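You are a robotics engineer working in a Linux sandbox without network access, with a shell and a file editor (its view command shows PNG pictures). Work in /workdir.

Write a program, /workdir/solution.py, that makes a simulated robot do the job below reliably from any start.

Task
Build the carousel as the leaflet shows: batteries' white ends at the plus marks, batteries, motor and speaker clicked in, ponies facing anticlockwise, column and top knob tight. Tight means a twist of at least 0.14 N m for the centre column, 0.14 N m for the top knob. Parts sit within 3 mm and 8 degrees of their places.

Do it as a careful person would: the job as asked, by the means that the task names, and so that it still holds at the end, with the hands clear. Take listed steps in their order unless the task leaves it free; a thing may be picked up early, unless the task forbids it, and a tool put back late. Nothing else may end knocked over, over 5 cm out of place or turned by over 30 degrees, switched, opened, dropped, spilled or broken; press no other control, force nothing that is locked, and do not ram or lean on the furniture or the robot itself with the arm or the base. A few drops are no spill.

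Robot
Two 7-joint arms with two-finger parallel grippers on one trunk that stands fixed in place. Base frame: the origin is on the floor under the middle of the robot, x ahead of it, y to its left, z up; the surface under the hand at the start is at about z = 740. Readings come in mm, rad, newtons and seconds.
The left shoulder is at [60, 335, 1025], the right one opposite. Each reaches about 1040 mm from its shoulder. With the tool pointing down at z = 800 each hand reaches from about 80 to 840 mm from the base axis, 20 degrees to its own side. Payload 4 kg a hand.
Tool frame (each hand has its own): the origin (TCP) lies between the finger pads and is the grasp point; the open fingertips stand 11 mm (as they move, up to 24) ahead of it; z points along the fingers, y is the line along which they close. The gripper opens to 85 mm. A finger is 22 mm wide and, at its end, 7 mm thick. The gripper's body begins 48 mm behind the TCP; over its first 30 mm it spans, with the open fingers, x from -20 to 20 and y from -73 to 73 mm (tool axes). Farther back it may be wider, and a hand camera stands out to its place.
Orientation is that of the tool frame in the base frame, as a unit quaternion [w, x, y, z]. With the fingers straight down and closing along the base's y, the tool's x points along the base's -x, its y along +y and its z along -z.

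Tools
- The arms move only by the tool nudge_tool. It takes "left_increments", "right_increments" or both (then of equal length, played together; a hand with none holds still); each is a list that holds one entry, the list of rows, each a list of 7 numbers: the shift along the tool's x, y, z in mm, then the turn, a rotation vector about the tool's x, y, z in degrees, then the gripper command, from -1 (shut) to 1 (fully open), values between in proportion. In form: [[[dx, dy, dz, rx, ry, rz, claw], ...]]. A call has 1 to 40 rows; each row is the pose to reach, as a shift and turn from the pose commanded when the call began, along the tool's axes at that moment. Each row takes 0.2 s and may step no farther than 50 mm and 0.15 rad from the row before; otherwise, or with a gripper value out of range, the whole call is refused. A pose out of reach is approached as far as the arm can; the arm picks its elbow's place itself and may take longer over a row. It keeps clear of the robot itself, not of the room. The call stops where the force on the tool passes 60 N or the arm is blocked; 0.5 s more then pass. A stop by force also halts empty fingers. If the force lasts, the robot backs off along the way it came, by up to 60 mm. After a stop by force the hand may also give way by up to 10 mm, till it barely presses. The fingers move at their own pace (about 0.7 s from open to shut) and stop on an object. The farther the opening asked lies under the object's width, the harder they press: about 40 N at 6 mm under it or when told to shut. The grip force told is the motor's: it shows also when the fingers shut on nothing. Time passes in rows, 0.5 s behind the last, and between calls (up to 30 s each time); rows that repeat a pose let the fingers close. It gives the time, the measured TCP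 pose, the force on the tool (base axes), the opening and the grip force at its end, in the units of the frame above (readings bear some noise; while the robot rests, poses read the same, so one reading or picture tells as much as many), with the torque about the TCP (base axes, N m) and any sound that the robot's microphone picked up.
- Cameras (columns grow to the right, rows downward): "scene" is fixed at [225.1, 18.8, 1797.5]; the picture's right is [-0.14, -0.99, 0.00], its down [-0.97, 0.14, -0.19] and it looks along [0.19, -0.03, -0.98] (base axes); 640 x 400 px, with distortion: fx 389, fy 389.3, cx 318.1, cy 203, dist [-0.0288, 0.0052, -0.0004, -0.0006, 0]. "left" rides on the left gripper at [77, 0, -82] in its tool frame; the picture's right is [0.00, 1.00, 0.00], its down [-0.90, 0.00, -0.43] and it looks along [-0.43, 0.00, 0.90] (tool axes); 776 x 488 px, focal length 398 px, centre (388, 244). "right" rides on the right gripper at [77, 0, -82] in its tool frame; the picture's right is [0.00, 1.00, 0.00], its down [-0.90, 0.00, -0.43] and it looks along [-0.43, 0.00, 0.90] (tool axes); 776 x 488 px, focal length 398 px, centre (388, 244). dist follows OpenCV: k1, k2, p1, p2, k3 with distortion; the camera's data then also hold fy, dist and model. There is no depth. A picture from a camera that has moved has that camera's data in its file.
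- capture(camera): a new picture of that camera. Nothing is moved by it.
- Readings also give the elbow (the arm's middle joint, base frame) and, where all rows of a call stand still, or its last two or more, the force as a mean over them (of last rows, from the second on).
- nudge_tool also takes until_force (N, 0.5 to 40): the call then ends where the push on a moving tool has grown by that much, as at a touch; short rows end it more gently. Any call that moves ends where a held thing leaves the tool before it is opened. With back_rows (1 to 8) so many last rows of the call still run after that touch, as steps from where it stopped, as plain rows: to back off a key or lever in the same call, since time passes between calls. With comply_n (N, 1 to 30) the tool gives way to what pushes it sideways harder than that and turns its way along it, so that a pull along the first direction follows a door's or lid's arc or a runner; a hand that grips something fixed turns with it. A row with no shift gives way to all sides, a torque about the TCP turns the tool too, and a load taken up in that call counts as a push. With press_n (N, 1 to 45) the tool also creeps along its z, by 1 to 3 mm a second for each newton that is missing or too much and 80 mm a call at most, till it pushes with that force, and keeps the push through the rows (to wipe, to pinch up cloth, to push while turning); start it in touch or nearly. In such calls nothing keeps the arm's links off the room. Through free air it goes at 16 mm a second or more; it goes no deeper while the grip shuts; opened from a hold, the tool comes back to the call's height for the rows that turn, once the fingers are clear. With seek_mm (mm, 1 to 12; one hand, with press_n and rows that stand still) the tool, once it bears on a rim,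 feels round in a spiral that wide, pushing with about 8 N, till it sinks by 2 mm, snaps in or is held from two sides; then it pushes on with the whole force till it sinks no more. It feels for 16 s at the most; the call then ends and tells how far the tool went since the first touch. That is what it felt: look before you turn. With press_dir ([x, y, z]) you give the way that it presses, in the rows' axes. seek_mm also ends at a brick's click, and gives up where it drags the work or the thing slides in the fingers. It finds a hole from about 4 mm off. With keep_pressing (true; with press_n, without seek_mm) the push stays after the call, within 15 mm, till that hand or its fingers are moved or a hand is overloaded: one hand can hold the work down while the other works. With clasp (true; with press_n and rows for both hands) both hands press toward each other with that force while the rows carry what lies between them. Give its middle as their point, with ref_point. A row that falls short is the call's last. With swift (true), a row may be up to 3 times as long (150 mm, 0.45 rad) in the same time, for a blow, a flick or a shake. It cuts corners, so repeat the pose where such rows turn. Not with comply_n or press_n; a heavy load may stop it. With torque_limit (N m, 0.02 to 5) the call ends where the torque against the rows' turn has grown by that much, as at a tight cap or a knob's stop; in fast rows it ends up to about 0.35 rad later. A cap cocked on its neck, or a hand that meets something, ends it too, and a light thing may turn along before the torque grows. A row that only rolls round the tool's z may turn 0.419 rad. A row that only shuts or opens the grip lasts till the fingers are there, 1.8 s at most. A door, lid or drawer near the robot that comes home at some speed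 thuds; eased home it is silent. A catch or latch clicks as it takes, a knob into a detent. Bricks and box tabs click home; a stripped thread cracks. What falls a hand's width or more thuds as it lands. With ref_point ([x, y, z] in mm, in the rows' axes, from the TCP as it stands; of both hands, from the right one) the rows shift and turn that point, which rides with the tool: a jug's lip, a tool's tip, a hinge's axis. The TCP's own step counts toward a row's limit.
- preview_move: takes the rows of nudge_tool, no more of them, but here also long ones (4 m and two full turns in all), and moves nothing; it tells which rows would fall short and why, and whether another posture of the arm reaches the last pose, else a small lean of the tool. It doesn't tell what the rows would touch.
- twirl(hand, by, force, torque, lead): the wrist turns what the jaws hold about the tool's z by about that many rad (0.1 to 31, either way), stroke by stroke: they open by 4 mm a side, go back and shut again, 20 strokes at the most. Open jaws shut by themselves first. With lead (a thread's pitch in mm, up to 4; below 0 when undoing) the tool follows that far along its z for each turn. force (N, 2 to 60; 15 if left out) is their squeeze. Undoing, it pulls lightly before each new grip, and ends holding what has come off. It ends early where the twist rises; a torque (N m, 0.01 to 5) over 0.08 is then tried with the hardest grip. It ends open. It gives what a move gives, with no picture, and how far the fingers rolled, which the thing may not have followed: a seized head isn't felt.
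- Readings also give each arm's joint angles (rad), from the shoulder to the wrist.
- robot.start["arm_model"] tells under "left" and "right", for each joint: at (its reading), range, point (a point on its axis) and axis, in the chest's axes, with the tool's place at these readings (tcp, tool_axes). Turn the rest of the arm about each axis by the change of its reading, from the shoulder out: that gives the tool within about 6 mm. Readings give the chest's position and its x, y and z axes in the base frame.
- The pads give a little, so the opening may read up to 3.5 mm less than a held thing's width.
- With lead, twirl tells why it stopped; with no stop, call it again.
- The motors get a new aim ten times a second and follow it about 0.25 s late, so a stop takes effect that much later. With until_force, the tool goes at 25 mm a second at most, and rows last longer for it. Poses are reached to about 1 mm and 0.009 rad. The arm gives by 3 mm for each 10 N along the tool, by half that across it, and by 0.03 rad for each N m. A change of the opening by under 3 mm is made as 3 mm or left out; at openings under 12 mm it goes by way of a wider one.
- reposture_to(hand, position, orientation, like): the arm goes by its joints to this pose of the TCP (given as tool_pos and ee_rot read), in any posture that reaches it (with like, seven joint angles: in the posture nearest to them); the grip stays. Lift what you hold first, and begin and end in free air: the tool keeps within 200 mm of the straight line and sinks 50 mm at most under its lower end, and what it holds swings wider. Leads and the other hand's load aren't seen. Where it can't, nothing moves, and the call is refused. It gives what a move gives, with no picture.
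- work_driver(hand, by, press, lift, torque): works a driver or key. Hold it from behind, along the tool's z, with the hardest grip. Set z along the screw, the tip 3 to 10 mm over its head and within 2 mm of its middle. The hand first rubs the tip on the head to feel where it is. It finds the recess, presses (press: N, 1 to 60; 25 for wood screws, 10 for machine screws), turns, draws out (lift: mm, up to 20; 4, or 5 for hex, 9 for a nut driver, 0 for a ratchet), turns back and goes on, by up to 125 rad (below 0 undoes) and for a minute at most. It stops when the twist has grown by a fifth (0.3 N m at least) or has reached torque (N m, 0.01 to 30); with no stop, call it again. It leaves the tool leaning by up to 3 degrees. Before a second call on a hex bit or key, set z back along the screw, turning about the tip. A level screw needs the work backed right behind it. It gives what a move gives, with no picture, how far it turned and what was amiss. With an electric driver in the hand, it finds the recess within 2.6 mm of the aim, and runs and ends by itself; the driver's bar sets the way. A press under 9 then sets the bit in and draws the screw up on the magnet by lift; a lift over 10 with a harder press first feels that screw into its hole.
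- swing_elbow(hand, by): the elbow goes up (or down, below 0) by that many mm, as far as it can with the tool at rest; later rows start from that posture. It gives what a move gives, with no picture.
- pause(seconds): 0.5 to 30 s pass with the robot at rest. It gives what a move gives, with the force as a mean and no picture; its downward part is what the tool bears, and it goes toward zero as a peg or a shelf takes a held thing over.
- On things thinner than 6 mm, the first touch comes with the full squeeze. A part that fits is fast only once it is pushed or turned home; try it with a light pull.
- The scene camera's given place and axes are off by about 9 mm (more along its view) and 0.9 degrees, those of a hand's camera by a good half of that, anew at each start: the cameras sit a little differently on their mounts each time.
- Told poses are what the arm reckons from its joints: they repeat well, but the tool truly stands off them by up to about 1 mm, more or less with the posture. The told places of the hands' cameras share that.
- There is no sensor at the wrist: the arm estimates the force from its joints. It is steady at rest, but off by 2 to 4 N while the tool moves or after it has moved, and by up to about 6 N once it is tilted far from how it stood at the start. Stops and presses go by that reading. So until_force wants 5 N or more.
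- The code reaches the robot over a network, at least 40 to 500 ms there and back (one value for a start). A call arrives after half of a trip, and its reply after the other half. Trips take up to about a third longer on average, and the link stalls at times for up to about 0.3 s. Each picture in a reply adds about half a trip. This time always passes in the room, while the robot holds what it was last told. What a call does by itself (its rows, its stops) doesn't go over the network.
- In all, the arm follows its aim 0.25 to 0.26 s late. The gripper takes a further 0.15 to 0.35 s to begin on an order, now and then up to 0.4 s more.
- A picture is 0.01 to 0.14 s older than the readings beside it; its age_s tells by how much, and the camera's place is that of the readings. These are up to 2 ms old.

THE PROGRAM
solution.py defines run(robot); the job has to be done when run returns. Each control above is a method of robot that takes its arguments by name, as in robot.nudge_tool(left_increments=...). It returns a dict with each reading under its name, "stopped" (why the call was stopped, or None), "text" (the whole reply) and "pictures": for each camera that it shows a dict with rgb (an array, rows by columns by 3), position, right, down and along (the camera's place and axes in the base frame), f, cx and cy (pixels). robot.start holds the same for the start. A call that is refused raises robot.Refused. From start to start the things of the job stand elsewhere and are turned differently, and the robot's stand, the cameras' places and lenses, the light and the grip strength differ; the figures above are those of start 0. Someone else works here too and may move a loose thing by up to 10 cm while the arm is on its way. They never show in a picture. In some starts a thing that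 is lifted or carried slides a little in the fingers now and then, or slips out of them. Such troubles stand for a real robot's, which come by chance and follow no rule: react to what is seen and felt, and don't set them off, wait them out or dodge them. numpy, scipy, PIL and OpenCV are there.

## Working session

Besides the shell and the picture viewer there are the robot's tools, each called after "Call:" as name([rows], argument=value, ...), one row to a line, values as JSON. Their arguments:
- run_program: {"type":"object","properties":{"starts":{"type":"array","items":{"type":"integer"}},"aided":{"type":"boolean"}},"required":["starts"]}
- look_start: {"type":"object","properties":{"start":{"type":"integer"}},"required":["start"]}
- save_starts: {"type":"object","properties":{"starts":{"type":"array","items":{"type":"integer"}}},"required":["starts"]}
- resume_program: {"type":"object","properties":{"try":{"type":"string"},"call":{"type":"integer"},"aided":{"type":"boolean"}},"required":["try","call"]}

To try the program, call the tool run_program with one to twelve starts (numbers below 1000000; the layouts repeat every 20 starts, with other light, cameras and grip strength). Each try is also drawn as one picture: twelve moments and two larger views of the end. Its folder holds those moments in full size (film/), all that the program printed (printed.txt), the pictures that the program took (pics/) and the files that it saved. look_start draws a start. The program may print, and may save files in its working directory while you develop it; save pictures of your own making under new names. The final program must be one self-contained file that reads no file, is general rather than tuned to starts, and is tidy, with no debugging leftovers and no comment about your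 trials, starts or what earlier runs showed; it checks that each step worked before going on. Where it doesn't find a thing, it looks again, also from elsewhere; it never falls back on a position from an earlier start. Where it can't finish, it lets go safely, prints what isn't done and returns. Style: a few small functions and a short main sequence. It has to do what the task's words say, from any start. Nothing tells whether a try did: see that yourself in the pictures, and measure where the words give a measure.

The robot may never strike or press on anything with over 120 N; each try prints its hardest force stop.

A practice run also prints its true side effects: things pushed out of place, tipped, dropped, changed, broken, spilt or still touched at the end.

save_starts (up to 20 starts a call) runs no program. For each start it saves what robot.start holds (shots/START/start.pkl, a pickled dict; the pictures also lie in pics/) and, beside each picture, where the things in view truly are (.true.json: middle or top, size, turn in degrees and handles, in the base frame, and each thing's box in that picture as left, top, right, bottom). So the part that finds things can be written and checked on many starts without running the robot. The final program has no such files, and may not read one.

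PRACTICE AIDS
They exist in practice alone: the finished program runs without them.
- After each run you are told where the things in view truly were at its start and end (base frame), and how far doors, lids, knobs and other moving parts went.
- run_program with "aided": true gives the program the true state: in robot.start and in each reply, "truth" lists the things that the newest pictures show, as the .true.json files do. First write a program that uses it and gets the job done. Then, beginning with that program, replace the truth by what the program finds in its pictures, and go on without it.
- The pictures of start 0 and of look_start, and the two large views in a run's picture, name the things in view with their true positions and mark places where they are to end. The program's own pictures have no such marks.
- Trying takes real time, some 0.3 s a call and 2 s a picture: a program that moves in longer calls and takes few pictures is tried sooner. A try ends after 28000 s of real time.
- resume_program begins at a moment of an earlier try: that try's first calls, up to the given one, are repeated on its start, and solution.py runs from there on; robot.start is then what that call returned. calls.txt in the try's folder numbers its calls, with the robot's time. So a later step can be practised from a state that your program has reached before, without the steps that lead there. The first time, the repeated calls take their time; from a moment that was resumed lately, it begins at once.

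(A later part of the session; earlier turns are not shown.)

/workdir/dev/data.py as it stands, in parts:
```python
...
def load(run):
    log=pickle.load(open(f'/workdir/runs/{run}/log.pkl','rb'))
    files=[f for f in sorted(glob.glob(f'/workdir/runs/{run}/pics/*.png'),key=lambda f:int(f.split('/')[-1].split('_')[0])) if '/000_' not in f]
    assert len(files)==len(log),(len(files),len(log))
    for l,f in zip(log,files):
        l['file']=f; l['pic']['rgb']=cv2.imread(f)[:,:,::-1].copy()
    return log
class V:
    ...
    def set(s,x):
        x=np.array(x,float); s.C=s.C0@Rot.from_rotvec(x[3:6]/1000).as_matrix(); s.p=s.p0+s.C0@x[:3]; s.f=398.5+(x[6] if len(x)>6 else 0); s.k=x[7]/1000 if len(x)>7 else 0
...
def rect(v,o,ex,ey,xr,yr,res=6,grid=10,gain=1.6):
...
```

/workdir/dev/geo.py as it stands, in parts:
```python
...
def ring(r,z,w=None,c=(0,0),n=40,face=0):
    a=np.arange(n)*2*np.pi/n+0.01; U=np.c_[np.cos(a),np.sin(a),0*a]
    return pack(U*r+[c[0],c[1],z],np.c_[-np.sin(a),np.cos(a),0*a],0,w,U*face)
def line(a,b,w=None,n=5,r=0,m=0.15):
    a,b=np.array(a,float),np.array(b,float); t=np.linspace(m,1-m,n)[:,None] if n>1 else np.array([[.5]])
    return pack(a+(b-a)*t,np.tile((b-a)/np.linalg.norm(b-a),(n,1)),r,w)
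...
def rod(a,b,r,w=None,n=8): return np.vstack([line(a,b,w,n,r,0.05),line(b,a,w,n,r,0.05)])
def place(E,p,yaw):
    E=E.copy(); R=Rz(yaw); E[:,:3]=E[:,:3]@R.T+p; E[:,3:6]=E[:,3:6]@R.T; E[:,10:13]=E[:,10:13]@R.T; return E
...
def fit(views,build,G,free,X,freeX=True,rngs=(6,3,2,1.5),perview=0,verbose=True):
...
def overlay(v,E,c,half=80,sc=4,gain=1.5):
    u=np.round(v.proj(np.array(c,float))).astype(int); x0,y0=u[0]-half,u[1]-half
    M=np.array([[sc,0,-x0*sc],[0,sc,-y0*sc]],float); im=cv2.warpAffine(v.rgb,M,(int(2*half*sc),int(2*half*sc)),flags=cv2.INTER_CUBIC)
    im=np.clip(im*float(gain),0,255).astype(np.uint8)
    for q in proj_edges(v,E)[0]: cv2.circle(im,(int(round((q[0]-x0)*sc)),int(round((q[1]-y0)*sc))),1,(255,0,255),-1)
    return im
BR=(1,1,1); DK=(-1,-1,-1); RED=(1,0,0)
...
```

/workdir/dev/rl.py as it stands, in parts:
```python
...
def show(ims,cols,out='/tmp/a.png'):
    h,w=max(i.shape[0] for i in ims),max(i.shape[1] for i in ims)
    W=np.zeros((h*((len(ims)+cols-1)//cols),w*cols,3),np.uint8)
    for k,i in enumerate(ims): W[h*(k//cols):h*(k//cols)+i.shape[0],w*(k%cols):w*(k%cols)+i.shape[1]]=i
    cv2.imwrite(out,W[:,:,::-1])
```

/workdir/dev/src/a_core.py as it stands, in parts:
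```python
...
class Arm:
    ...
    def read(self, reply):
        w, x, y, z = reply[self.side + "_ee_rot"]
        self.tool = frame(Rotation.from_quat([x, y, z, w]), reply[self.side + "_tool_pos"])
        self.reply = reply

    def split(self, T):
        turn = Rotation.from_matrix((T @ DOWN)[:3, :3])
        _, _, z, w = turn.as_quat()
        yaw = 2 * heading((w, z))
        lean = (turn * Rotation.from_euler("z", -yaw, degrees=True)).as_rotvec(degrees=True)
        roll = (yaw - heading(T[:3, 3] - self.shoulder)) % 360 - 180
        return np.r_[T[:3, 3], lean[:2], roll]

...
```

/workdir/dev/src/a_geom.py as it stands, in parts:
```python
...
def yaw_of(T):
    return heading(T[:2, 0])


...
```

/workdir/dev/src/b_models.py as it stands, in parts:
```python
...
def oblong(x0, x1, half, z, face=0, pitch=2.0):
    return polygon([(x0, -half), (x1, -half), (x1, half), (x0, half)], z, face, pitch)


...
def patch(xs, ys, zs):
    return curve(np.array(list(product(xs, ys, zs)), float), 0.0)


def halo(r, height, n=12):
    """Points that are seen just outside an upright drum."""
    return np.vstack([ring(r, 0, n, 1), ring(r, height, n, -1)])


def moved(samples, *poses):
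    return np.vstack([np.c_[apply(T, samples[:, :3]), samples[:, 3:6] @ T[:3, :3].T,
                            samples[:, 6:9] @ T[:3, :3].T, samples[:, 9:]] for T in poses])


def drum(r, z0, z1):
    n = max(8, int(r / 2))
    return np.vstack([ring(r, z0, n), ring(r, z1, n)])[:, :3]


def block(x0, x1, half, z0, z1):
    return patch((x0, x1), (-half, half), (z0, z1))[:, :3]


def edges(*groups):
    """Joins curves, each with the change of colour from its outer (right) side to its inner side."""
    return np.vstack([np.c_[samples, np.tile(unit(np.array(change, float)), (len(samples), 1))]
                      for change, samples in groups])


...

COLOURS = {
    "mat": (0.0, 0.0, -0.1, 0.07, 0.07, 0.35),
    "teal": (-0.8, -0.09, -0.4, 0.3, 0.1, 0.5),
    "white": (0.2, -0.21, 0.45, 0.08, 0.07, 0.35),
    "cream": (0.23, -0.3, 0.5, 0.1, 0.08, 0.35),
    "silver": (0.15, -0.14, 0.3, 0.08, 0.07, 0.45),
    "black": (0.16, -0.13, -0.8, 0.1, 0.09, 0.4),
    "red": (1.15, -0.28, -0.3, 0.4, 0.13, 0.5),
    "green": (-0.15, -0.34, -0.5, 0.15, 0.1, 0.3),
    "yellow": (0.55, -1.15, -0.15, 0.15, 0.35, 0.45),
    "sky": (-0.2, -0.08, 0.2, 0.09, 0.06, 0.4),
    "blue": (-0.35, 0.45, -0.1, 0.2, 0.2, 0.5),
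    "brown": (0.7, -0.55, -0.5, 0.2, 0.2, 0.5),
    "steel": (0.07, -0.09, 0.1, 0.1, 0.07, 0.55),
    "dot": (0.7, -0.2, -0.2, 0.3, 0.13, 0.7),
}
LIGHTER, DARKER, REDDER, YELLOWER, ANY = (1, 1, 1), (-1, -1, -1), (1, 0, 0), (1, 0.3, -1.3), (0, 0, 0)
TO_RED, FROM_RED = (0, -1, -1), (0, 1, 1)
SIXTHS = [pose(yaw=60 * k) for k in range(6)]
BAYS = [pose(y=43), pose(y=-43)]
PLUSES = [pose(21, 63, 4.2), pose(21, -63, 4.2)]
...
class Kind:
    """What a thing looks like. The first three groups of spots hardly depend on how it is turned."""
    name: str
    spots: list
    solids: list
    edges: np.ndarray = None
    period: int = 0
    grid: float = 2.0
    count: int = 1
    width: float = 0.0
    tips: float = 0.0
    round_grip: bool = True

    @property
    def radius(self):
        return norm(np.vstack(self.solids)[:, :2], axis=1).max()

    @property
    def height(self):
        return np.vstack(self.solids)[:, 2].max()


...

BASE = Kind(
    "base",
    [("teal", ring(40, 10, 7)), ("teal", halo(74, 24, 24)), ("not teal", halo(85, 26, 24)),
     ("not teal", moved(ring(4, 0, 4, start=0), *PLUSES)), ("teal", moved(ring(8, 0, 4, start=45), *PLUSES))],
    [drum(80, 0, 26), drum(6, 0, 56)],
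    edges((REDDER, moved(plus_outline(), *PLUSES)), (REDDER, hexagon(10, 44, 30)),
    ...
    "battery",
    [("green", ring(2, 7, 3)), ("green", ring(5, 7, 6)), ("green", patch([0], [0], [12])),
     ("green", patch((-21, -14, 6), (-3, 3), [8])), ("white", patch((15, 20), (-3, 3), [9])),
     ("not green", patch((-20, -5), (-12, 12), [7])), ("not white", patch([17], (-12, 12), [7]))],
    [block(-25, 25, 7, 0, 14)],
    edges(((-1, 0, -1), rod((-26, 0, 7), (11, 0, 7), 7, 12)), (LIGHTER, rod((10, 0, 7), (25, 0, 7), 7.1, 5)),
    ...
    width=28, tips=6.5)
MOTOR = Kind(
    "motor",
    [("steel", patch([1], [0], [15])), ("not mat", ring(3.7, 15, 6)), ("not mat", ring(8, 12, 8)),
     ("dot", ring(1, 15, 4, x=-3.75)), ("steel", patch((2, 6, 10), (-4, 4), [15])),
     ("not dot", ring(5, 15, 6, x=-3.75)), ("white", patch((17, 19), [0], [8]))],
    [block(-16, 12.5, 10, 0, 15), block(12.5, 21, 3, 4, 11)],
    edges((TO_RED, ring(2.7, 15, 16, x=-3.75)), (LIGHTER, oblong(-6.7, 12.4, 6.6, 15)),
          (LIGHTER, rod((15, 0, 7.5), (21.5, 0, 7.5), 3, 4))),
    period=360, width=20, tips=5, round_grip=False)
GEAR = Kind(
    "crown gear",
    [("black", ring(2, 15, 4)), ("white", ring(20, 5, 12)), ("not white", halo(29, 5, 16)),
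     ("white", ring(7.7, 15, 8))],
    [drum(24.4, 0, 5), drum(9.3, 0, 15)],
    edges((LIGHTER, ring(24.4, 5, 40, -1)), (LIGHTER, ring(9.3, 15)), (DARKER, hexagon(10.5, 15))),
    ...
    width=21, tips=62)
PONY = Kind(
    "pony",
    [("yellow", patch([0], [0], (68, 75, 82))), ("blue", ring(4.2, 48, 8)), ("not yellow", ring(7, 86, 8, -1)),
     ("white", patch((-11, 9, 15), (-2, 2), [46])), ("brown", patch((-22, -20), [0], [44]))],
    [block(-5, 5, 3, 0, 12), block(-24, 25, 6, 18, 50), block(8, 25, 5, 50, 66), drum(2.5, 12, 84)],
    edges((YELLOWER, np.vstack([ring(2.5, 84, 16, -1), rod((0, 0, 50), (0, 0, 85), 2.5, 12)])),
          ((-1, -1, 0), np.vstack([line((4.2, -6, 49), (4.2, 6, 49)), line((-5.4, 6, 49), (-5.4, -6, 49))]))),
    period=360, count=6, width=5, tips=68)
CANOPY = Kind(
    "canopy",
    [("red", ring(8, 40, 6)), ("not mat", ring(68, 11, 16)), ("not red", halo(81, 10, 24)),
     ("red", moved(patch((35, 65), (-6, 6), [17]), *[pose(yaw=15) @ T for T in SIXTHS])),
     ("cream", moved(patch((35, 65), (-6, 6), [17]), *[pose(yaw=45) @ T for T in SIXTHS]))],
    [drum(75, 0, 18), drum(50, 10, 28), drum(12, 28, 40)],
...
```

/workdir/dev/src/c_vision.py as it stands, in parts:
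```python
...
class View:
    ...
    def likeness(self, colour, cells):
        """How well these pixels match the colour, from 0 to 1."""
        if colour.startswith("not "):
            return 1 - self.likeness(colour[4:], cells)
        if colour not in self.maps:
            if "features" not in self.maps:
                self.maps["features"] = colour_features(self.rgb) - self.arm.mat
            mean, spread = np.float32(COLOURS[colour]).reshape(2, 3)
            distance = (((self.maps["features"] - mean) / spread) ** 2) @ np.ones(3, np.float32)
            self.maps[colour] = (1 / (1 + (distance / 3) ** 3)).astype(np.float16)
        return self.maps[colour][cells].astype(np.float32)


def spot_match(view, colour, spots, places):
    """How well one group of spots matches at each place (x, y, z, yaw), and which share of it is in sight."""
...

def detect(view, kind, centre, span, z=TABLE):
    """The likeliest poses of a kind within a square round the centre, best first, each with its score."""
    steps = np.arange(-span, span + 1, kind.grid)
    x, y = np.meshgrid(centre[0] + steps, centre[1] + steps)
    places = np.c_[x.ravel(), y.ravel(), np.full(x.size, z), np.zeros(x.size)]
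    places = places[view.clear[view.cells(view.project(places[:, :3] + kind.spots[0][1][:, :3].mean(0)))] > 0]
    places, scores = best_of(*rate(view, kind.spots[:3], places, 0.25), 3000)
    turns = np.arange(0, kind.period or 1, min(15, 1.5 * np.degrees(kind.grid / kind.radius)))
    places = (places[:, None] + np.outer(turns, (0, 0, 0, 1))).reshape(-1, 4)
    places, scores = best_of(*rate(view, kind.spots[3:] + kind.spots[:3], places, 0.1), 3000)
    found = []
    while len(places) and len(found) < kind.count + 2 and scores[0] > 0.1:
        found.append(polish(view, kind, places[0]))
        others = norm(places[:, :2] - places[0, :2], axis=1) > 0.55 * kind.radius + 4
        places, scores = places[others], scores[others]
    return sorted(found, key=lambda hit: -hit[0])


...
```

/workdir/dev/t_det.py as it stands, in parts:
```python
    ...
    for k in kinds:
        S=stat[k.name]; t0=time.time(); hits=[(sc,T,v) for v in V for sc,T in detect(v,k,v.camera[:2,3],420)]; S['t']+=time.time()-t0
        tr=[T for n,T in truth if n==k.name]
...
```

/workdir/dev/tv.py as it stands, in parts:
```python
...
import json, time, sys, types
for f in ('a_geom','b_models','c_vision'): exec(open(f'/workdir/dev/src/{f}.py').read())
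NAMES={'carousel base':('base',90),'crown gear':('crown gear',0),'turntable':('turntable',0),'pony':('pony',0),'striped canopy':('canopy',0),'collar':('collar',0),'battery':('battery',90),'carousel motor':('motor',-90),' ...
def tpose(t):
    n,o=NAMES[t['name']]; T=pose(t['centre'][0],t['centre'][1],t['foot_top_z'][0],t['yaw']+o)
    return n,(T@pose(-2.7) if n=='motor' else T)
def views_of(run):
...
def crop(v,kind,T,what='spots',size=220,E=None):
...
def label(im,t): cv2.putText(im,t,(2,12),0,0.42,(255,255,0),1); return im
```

View /tmp/a.png

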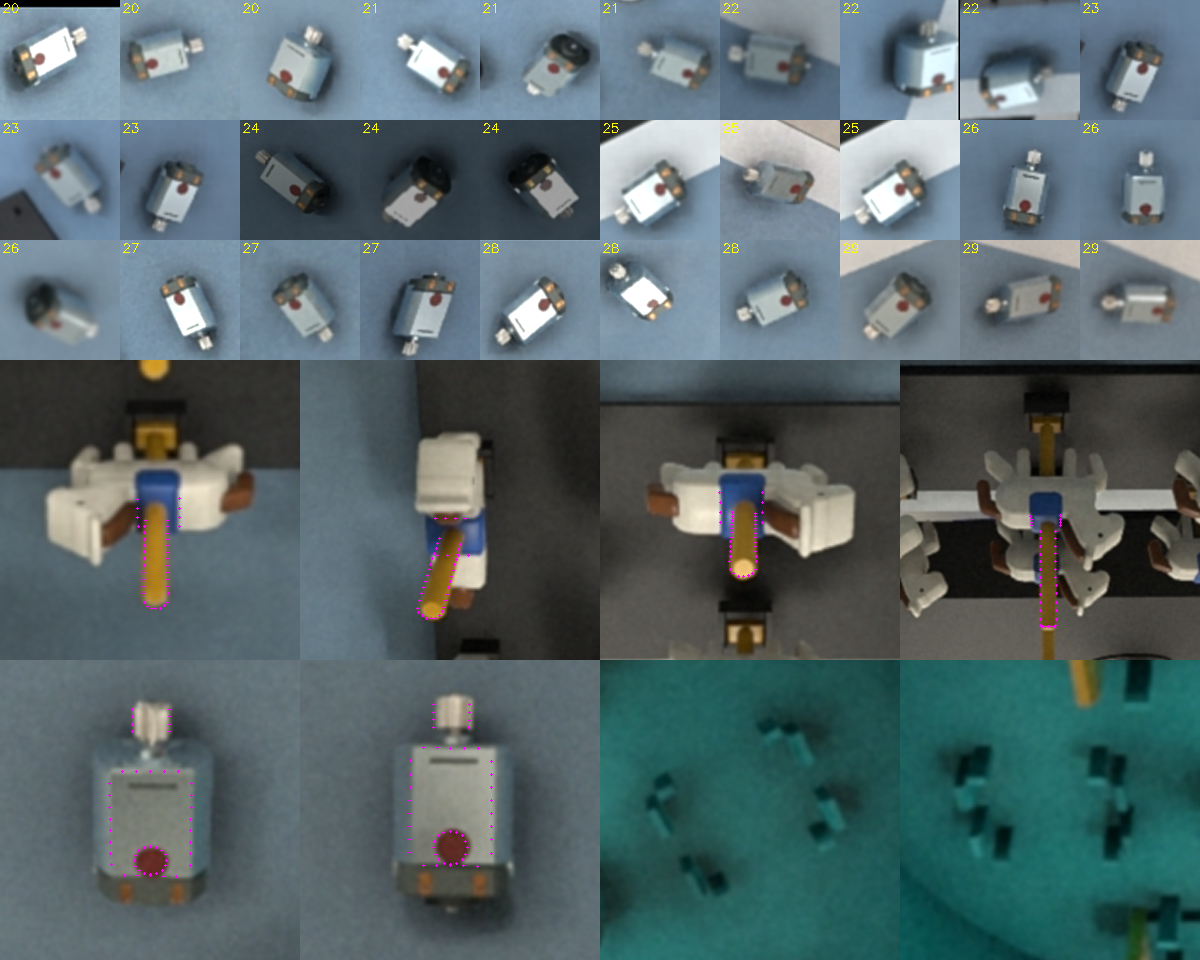

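```bash
cd /workdir/dev
cat > /tmp/v.py <<'EOF'
from geo import *
log=load('003_start0')
X={'right':[0.6,1.8,0.0,-1,1.5,-3.7],'left':[1.4,4.3,2.6,13.9,0.5,5.4]}
vs=[V(l,X[l['hand']]) for l in log]
YE=(1,.3,-1.3)
def one(g):
    E=[ring(2.5,84,YE,n=16,face=-1),rod((0,0,52),(0,0,83),2.5,YE,8),line((g.a,-5,g.sz),(g.a,5,g.sz),(-1,-1,0),4),line((g.b,5,g.sz),(g.b,-5,g.sz),(-1,-1,0),4)]
    E+=[line((-16,-g.by,g.bz),(-6,-g.by,g.bz),BR,5,2),line((-6,g.by,g.bz),(-16,g.by,g.bz),BR,5,2)]
    E+=[line((14,-g.hy,g.h0),(23,-g.hy,g.h1),BR,5,2),line((23,g.hy,g.h1),(14,g.hy,g.h0),BR,5,2)]
    for e in E[-4:]: e[:,11]=-np.sign(e[:,1]); e[:,12]=0.15
    return np.vstack(E)
def pon(g): return np.vstack([place(one(g),[g.x,g.y,745],g.yaw),place(one(g),[g.x,g.y,745]+Rz(g.yaw)@[66,0,0],g.yaw),place(one(g),[g.x,g.y,745]+Rz(g.yaw)@[-66,0,0],g.yaw),place(one(g),[g.x,g.y,745]+Rz(g.yaw)@[0,-50,0],g.yaw)])
G=dict(x=392,y=86,yaw=-90.4,a=4.5,b=-5.5,sz=49,by=4,bz=46,hy=3.5,h0=62,h1=55)
G,_,D=fit(vs[70:77],pon,G,list(G),X,freeX=False,perview=2)
o=np.array([G['x'],G['y'],745]); ex=Rz(G['yaw'])[:,0]; ey=Rz(G['yaw'])[:,1]
v=vs[75]; sg=np.sign((v.p-o)@ey); print(v.p-o)
ims=[rect(v,o+sg*ey*3,ex,[0,0,1],(-30,30),(0,70),6,5),overlay(vs[70],pon(type('G',(),G)),o+[0,0,45],70,3),overlay(vs[72],pon(type('G',(),G)),o+[0,0,45],70,3)]
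for i in (1,4,9): vs[i].set(X['right']); ims.append(rect(vs[i],[552+40,-60,751.7],[1,0,0],[0,1,0],(-25,25),(-25,25),8,5,2.5)); print(vs[i].p-[592,-60,751])
show(ims,3)
EOF
python - < /tmp/v.py
```

```text
n 1092 med 0.207 x=391.47 y=85.92 yaw=-90.43 a=4.26 b=-5.41 sz=48.92 by=4.15 bz=47.10 hy=4.28 h0=59.84 h1=52.27
[168.301  -1.349 131.46 ]
[-40.5     1.401 218.515]
[  4.115  76.692 189.476]
[117.33    0.101 135.868]
```

View /tmp/a.png

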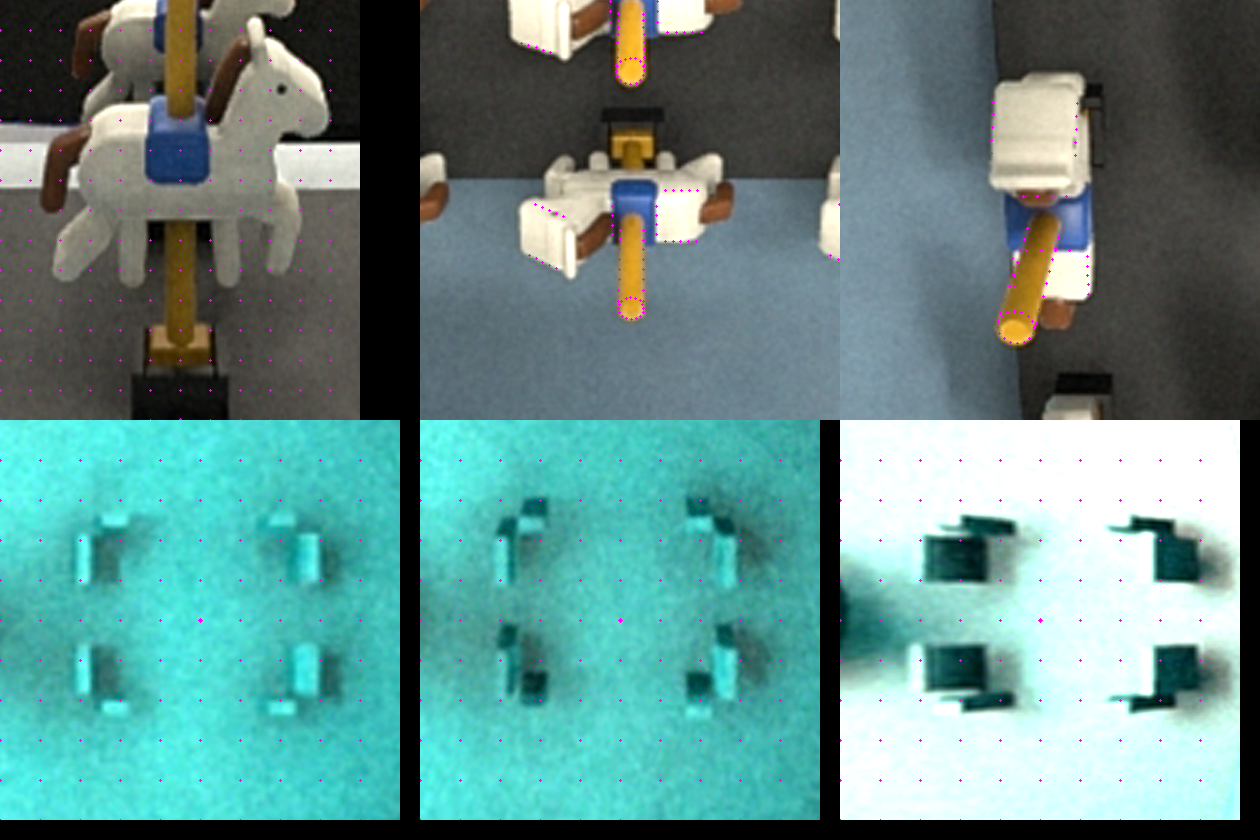

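```bash
cd /workdir/dev
cat > ed.py <<'EOF'
import re
def sub(f,a,b,n=1):
    p=f'/workdir/dev/src/{f}.py'; s=open(p).read(); assert s.count(a)>=1,('missing',a); assert n==0 or s.count(a)==n,('many',a,s.count(a)); open(p,'w').write(s.replace(a,b))
def between(f,a,b,new):
    p=f'/workdir/dev/src/{f}.py'; s=open(p).read(); i=s.index(a); j=s.index(b,i+1) if b else len(s); open(p,'w').write(s[:i]+new+s[j:])
EOF
python - <<'EOF'
from ed import *
between('b_models','COLOURS = {','LIGHTER,','''COLOURS = {
    "mat": (0.0, -0.01, -0.15, 0.06, 0.05, 0.4),
    "border": (0.14, -0.11, 0.2, 0.03, 0.025, 0.35),
    "other mat": (-0.04, -0.3, -0.2, 0.06, 0.05, 0.3),
    "teal": (-0.95, -0.08, -0.55, 0.42, 0.08, 0.6),
    "white": (0.2, -0.2, 0.4, 0.04, 0.035, 0.35),
    "cream": (0.235, -0.3, 0.45, 0.06, 0.05, 0.35),
    "silver": (0.15, -0.14, 0.3, 0.06, 0.05, 0.35),
    "black": (0.16, -0.15, -0.85, 0.08, 0.07, 0.4),
    "red": (1.15, -0.28, -0.3, 0.33, 0.1, 0.5),
    "green": (-0.2, -0.34, -0.6, 0.12, 0.07, 0.25),
    "yellow": (0.44, -1.15, -0.25, 0.1, 0.35, 0.5),
    "sky": (-0.28, -0.08, 0.05, 0.08, 0.05, 0.4),
    "blue": (-0.2, 0.42, -0.35, 0.17, 0.19, 0.5),
    "brown": (0.57, -0.46, -0.5, 0.14, 0.12, 0.5),
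    "dot": (0.8, -0.2, -0.4, 0.24, 0.07, 0.5),
}
TABLE_TOP = "mat|border|other mat"
''')
between('b_models','    [("teal", ring(40','    [drum(80','''    [("teal", ring(40, 10, 7)), ("teal", np.vstack([ring(76, 4, 24, 1), ring(74, 24, 24, -1)])),
     ("not teal", halo(84, 26, 24)), ("not teal", moved(patch((-27.4, 27.6), (-3, 3), [18]), *BAYS)),
     ("white|silver", moved(ring(3, 0, 4, start=0), *PLUSES))],
''')
between('b_models','    [("green", ring(2, 7','    [block(-25','''    [("green", ring(2, 7, 3)), ("green", ring(5, 7, 6)), ("not green", ring(30, 7, 8)),
     ("green", patch((-21, -14, 6), (-3, 3), [8])), ("white", patch((15, 20), (-3, 3), [9])),
     ("not green", patch((-20, -5), (-12, 12), [7])), ("not white", patch([17], (-12, 12), [7]))],
''')
between('b_models','MOTOR = Kind','GEAR = Kind','''MOTOR = Kind(
    "motor",
    [("dot", ring(0.8, 15, 3)), ("not dot", ring(4.8, 15, 8)), ("not red|cream|yellow", ring(7, 15, 8)),
     ("silver", patch((5, 8, 11), (-4, 4), [15])), ("black", patch([-6], (-1, 1), [14.5])),
     ("white|silver", patch((21, 23), [0], [8])), ("not white", patch([22], (-7, 7), [8]))],
    [block(-9, 16.3, 10, 0, 15), block(16.3, 25, 3, 4, 11)],
    edges((TO_RED, ring(2.7, 15, 16)), (LIGHTER, oblong(-2.95, 16.15, 6.6, 15)),
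          (LIGHTER, rod((19, 0, 7.5), (25, 0, 7.5), 3, 4))),
    period=360, width=20, tips=(3.75, 0, 6), round_grip=False)
''')
between('b_models','    [("black", ring(2, 15','    [drum(24.4','''    [("black", ring(2, 15, 4)), ("white", ring(20, 5, 12)), ("not white", halo(29, 5, 16)),
     ("white", ring(7.7, 15, 8))],
''')
between('b_models','PONY = Kind','CANOPY = Kind','''PONY = Kind(
    "pony",
    [("yellow", patch([0], [0], (68, 75, 82))), ("blue|yellow", ring(3.7, 49, 8)), ("not yellow", ring(7, 86, 8, -1)),
     ("white", patch((-13, -9), (-3, 3), [47])), ("white", patch((16, 21), (-3, 3), [56])),
     ("brown", patch([-20], [0], [44]))],
    [block(-5, 5, 3, 0, 12), block(-24, 21, 6, 22, 50), block(6, 25, 6, 45, 66), drum(2.5, 12, 84)],
    edges((YELLOWER, np.vstack([ring(2.5, 84, 16, -1), rod((0, 0, 50), (0, 0, 85), 2.5, 12),
                                rod((0, 0, 14), (0, 0, 26), 2.5, 4), oblong(-5, 5, 3, 12, -1, 1.4),
                                oblong(-5, 5, 3, 0, 1, 1.4)])),
          ((-1, -1, 0), np.vstack([line((4.25, -6, 49), (4.25, 6, 49)), line((-5.4, 6, 49), (-5.4, -6, 49))])),
          (LIGHTER, np.vstack([ridges((-17, 4.15, 47.1), (-5, 4.15, 47.1)), ridges((13, 4.3, 60.7), (24, 4.3, 51.4))]))),
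    period=360, count=6, width=5, tips=(0, 0, 68))
''')
sub('b_models','''BASE = Kind(''','''def ridges(a, b):
    """The rounded upper edges on both sides of a pony."""
    mirror = np.array((1, -1, 1))
    return np.vstack([line(a * mirror, b * mirror, 6, 2, (0, 1, 0.15)), line(b, a, 6, 2, (0, -1, 0.15))])


BASE = Kind(''')
s=open('src/b_models.py').read()
s=re.sub(r'tips=([\d.]+)',r'tips=(0, 0, \1)',s).replace('tips: float = 0.0','tips: tuple = ()')
open('src/b_models.py','w').write(s)
sub('c_vision','''        if colour not in self.maps:
''','''        if "|" in colour:
            return np.max([self.likeness(one, cells) for one in colour.split("|")], axis=0)
        if colour not in self.maps:
''')
sub('c_vision','''def detect(''','''def on_table(view, kind, T):
    """A factor that favours hits with the table top around them."""
    match, _ = spot_match(view, TABLE_TOP, ring(kind.radius + 10, 0), np.array([[*T[:3, 3], 0]]))
    return 1.0 if kind is PONY else 0.6 + 0.4 * min(1.0, match[0] / 0.7)


def detect(''')
EOF
sed -i "s/T@pose(-2.7) if/T@pose(-6.45) if/" tv.py
sed -i "s/hits=\[(sc,T,v) for v in V for sc,T in detect(v,k,v.camera\[:2,3\],420)\]/hits=[(sc*on_table(v,k,T),T,v) for v in V for sc,T in detect(v,k,v.camera[:2,3],420,745 if k is PONY else 740)]/" t_det.py
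time python t_det.py "range(20,30)"
```

```text
base t19 true [0.77 0.78 0.8  0.8 ] false [0.46 0.41 0.41] groups [0.96 0.85 0.89 0.97 0.96] yawerr [0.59 0.67]
turntable t10 true [0.91 0.93 0.97 0.97] false [0.45 0.41 0.41] groups [0.99 0.97 1.   0.98 0.98 1.  ] yawerr [0.82 0.83]
canopy t11 true [0.98 0.98 0.98 0.98] false [0.77 0.39 0.37] groups [0.99 1.   0.99 0.99 0.99] yawerr [29.89 29.98]
pony t8 true [0.58 0.64 0.7  0.74] false [0.46 0.41 0.39] groups [0.98 0.77 0.98 0.95 0.97 0.95] yawerr [ 6.64 10.24]
centre column t5 true [0.82 0.83 0.84 0.85] false [0.53 0.51 0.26] groups [0.98 0.86 0.87 0.97 0.99] yawerr [0 0]
crown gear t16 true [0.87 0.92 0.93 0.93] false [0.88 0.6  0.48] groups [0.92 0.99 0.97 0.99] yawerr [23.9  25.66]
battery t12 true [0.72 0.73 0.88 0.92] false [0.96 0.57 0.45] groups [0.93 0.96 0.99 0.96 0.99 0.99 0.98] yawerr [5.44 5.73]
speaker t9 true [0.98 0.98 0.98 0.98] false [0.61 0.61 0.61] groups [0.99 0.99 1.   0.98] yawerr [0 0]
top knob t8 true [0.98 0.98 0.98 0.98] false [0.91 0.9  0.89] groups [0.99 0.99 0.99] yawerr [0 0]
collar t10 true [0.98 0.98 0.98 0.98] false [0.74 0.68 0.64] groups [0.99 1.   0.98] yawerr [0 0]
motor t9 true [0.78 0.79 0.82 0.82] false [0.75 0.56 0.49] groups [0.93 0.96 0.96 0.96 0.74 0.96 0.98] yawerr [3.34 4.41]
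real	2m2.436s
user	3m8.856s
sys	0m1.692s
```

View /tmp/a.png

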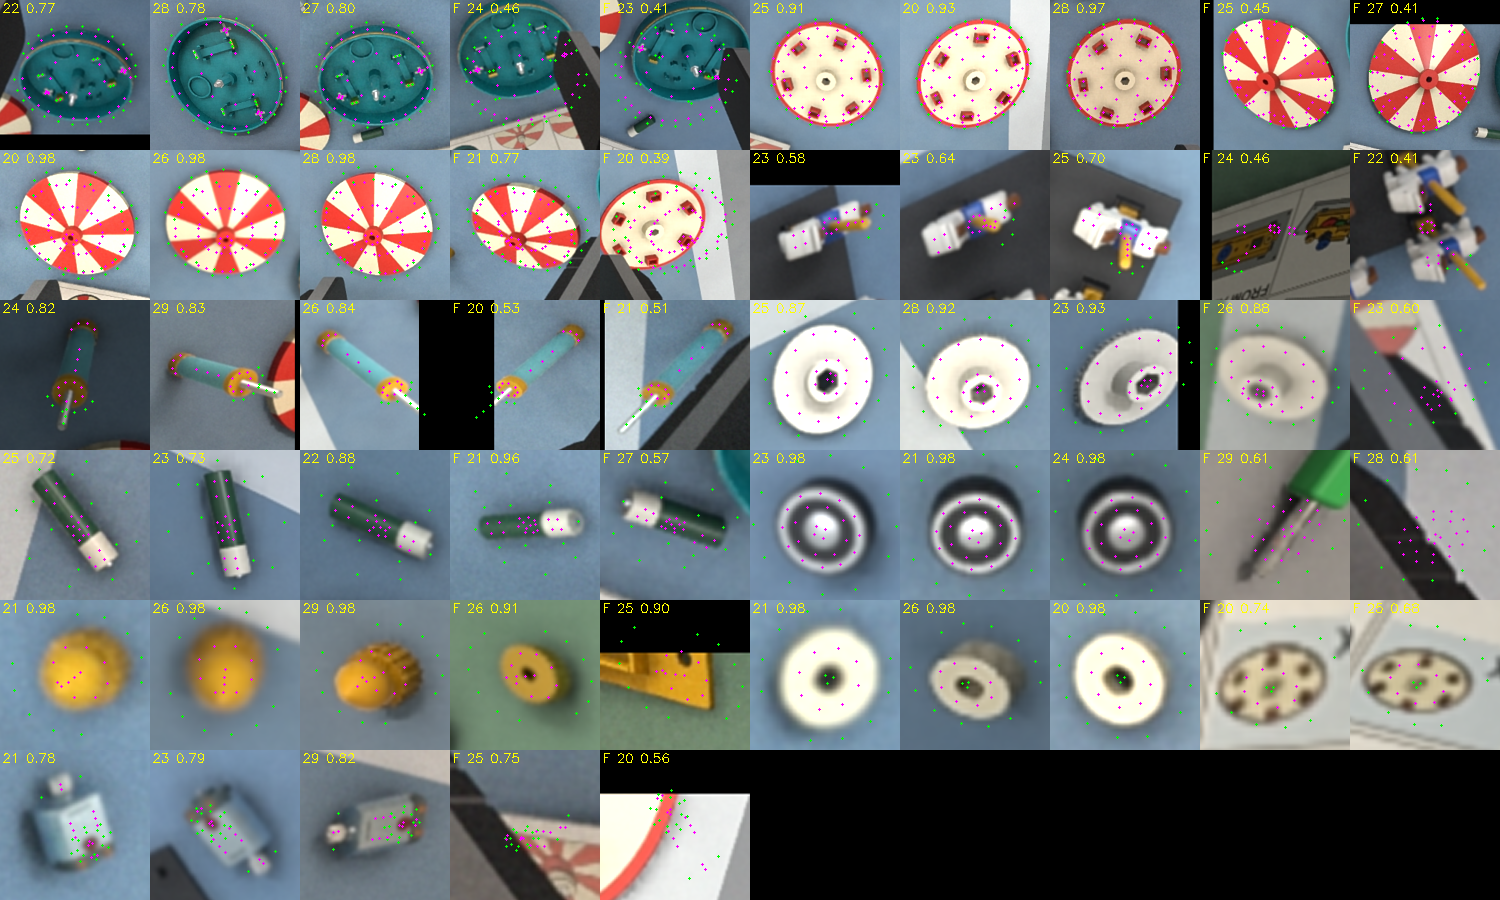

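```bash
cd /workdir; grep -n -i "stop\|snap" runs/004_start0/printed.txt | cut -c1-330 | head -8; grep -i "stop" runs/007_start0/printed.txt | cut -c1-300 | head -3
cd dev; cat > /tmp/v.py <<'EOF'
from tv import *
ims=[]
for s in range(20,30):
    V,truth,arms=views_of(f'009_start{s}')
    B=[T for n,T in truth if n=='base'][0]
    for k in (LEAFLET,CELL_REST):
        t0=time.time(); hits=sorted([(sc,T,v) for v in V if v.tool[2,3]>1000 for sc,T in detect(v,k,B[:2,3]+((200,0) if k is LEAFLET else (0,0)),150 if k is LEAFLET else 500)],key=lambda h:-h[0])
        print(s,k.name,'%.1fs'%(time.time()-t0),[(round(sc,2),*(T[:2,3]-B[:2,3]).round().tolist(),round(yaw_of(T))) for sc,T,v in hits[:3]])
        if hits: ims.append(label(crop(hits[0][2],k,hits[0][1],size=240),str(s)))
show(ims[:12],6)
EOF
python - < /tmp/v.py | sed 's/np.float64//g'
```

```text
38:down t 83.0 p [ 551.8 -102.7  776. ] err [  0.4  -0.2 -15.5] [ 0.11  0.   -0.46] F [ 0.2 -1.8 -0.8] M [0.43, 0.18, 0.15] w 14.0 g 39.9 ['heard: snap', "stopped in row 10 (right hand): the force on the tool changed by as much as was asked; the commanded pose now lies on the row's line, as far along as the tool got"]
48:down t 115.5 p [591.  -59.7 776.1] err [ -0.4  -0.2 -15.4] [-0.23  0.    0.11] F [ 2.2 -1.1  1.1] M [0.32, 0.46, -0.07] w 20.0 g 39.0 ["stopped in row 11 (right hand): the force on the tool changed by as much as was asked; the commanded pose now lies on the row's line, as far along as the tool got"]
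58:down t 149.0 p [501.3 -59.  775.2] err [ -0.1   0.5 -17.3] [ 0.34 -0.23  0.  ] F [-0.2 -0.7  2. ] M [0.17, -0.19, 0.08] w 28.0 g 39.8 ["stopped in row 11 (left hand): the force on the tool changed by as much as was asked; the commanded pose now lies on the row's line, as far along as the tool got"]
59:press t 150.9 p [501.3 -59.6 773.9] err [ -0.1  -0.1 -18.6] [ 0.11 -0.34  0.  ] F [-4.8  4.3 19.8] M [0.38, 0.04, 0.04] w 28.0 g 40.0 ['heard: snap']
68:down t 188.9 p [551.8 -59.6 786.4] err [  0.4  -0.1 -43.1] [-0.27  0.31 -0.2 ] F [-0.2  1.1  2.2] M [-0.04, -0.13, 0.11] w 18.8 g 39.6 ["stopped in row 24 (right hand): the force on the tool changed by as much as was asked; the commanded pose now lies on the row's line, as far along as the tool got"]
20 leaflet 9.1s [((0.92), 186.0, -33.0, -1), ((0.91), 191.0, -22.0, -1), ((0.88), 198.0, -112.0, 4)]
20 cell rest 1.1s [((0.96), -145.0, -144.0, 90), ((0.93), -143.0, -136.0, 91), ((0.92), -152.0, -143.0, 95)]
21 leaflet 6.3s [((0.91), 202.0, -59.0, 4), ((0.88), 197.0, -50.0, 2), ((0.84), 196.0, -68.0, 2)]
21 cell rest 1.6s [((0.97), -170.0, -169.0, 91), ((0.92), -177.0, -169.0, 91), ((0.91), -163.0, -150.0, 91)]
22 leaflet 7.5s [((0.92), 185.0, 21.0, -2), ((0.91), 180.0, 1.0, -1), ((0.89), 194.0, 79.0, -3)]
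22 cell rest 1.1s [((0.98), -153.0, -112.0, 90), ((0.97), -157.0, -101.0, 89), ((0.96), -159.0, -114.0, 90)]
23 leaflet 7.5s [((0.93), 222.0, 91.0, -3), ((0.93), 225.0, 94.0, -4), ((0.91), 224.0, 93.0, -4)]
23 cell rest 0.7s [((0.95), -126.0, -138.0, 90), ((0.91), -133.0, -135.0, 90), ((0.86), -134.0, -137.0, 90)]
24 leaflet 9.4s [((0.93), 153.0, -95.0, 0), ((0.91), 151.0, -10.0, -3), ((0.91), 152.0, -92.0, 0)]
24 cell rest 0.9s [((0.98), -178.0, -145.0, 90), ((0.97), -179.0, -148.0, 90), ((0.97), -175.0, -145.0, 90)]
25 leaflet 11.0s [((0.93), 131.0, 69.0, 2), ((0.93), 129.0, 68.0, 3), ((0.91), 124.0, 70.0, 1)]
25 cell rest 0.9s [((0.95), -236.0, -97.0, 90), ((0.9), -237.0, -101.0, 90), ((0.7), -191.0, 361.0, 98)]
26 leaflet 6.7s [((0.92), 155.0, 70.0, 2), ((0.91), 153.0, 69.0, 2), ((0.91), 156.0, 66.0, 3)]
26 cell rest 1.4s [((0.97), -169.0, -120.0, 91), ((0.97), -174.0, -120.0, 90), ((0.97), -170.0, -117.0, 90)]
27 leaflet 8.1s [((0.93), 169.0, -120.0, -7), ((0.93), 174.0, -115.0, -7), ((0.91), 167.0, -120.0, -7)]
27 cell rest 1.1s [((0.97), -141.0, -131.0, 90), ((0.96), -139.0, -132.0, 90), ((0.93), -145.0, -133.0, 90)]
28 leaflet 8.5s [((0.93), 143.0, -71.0, 1), ((0.92), 138.0, -73.0, 2), ((0.91), 139.0, -50.0, 0)]
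28 cell rest 1.5s [((0.93), -234.0, -215.0, 94), ((0.92), -235.0, -207.0, 90), ((0.84), -240.0, -213.0, 92)]
29 leaflet 7.2s [((0.93), 166.0, -48.0, -2), ((0.91), 167.0, -52.0, -1), ((0.91), 167.0, -43.0, -1)]
29 cell rest 1.1s [((0.97), -187.0, -150.0, 89), ((0.96), -189.0, -151.0, 90), ((0.96), -189.0, -152.0, 90)]
```

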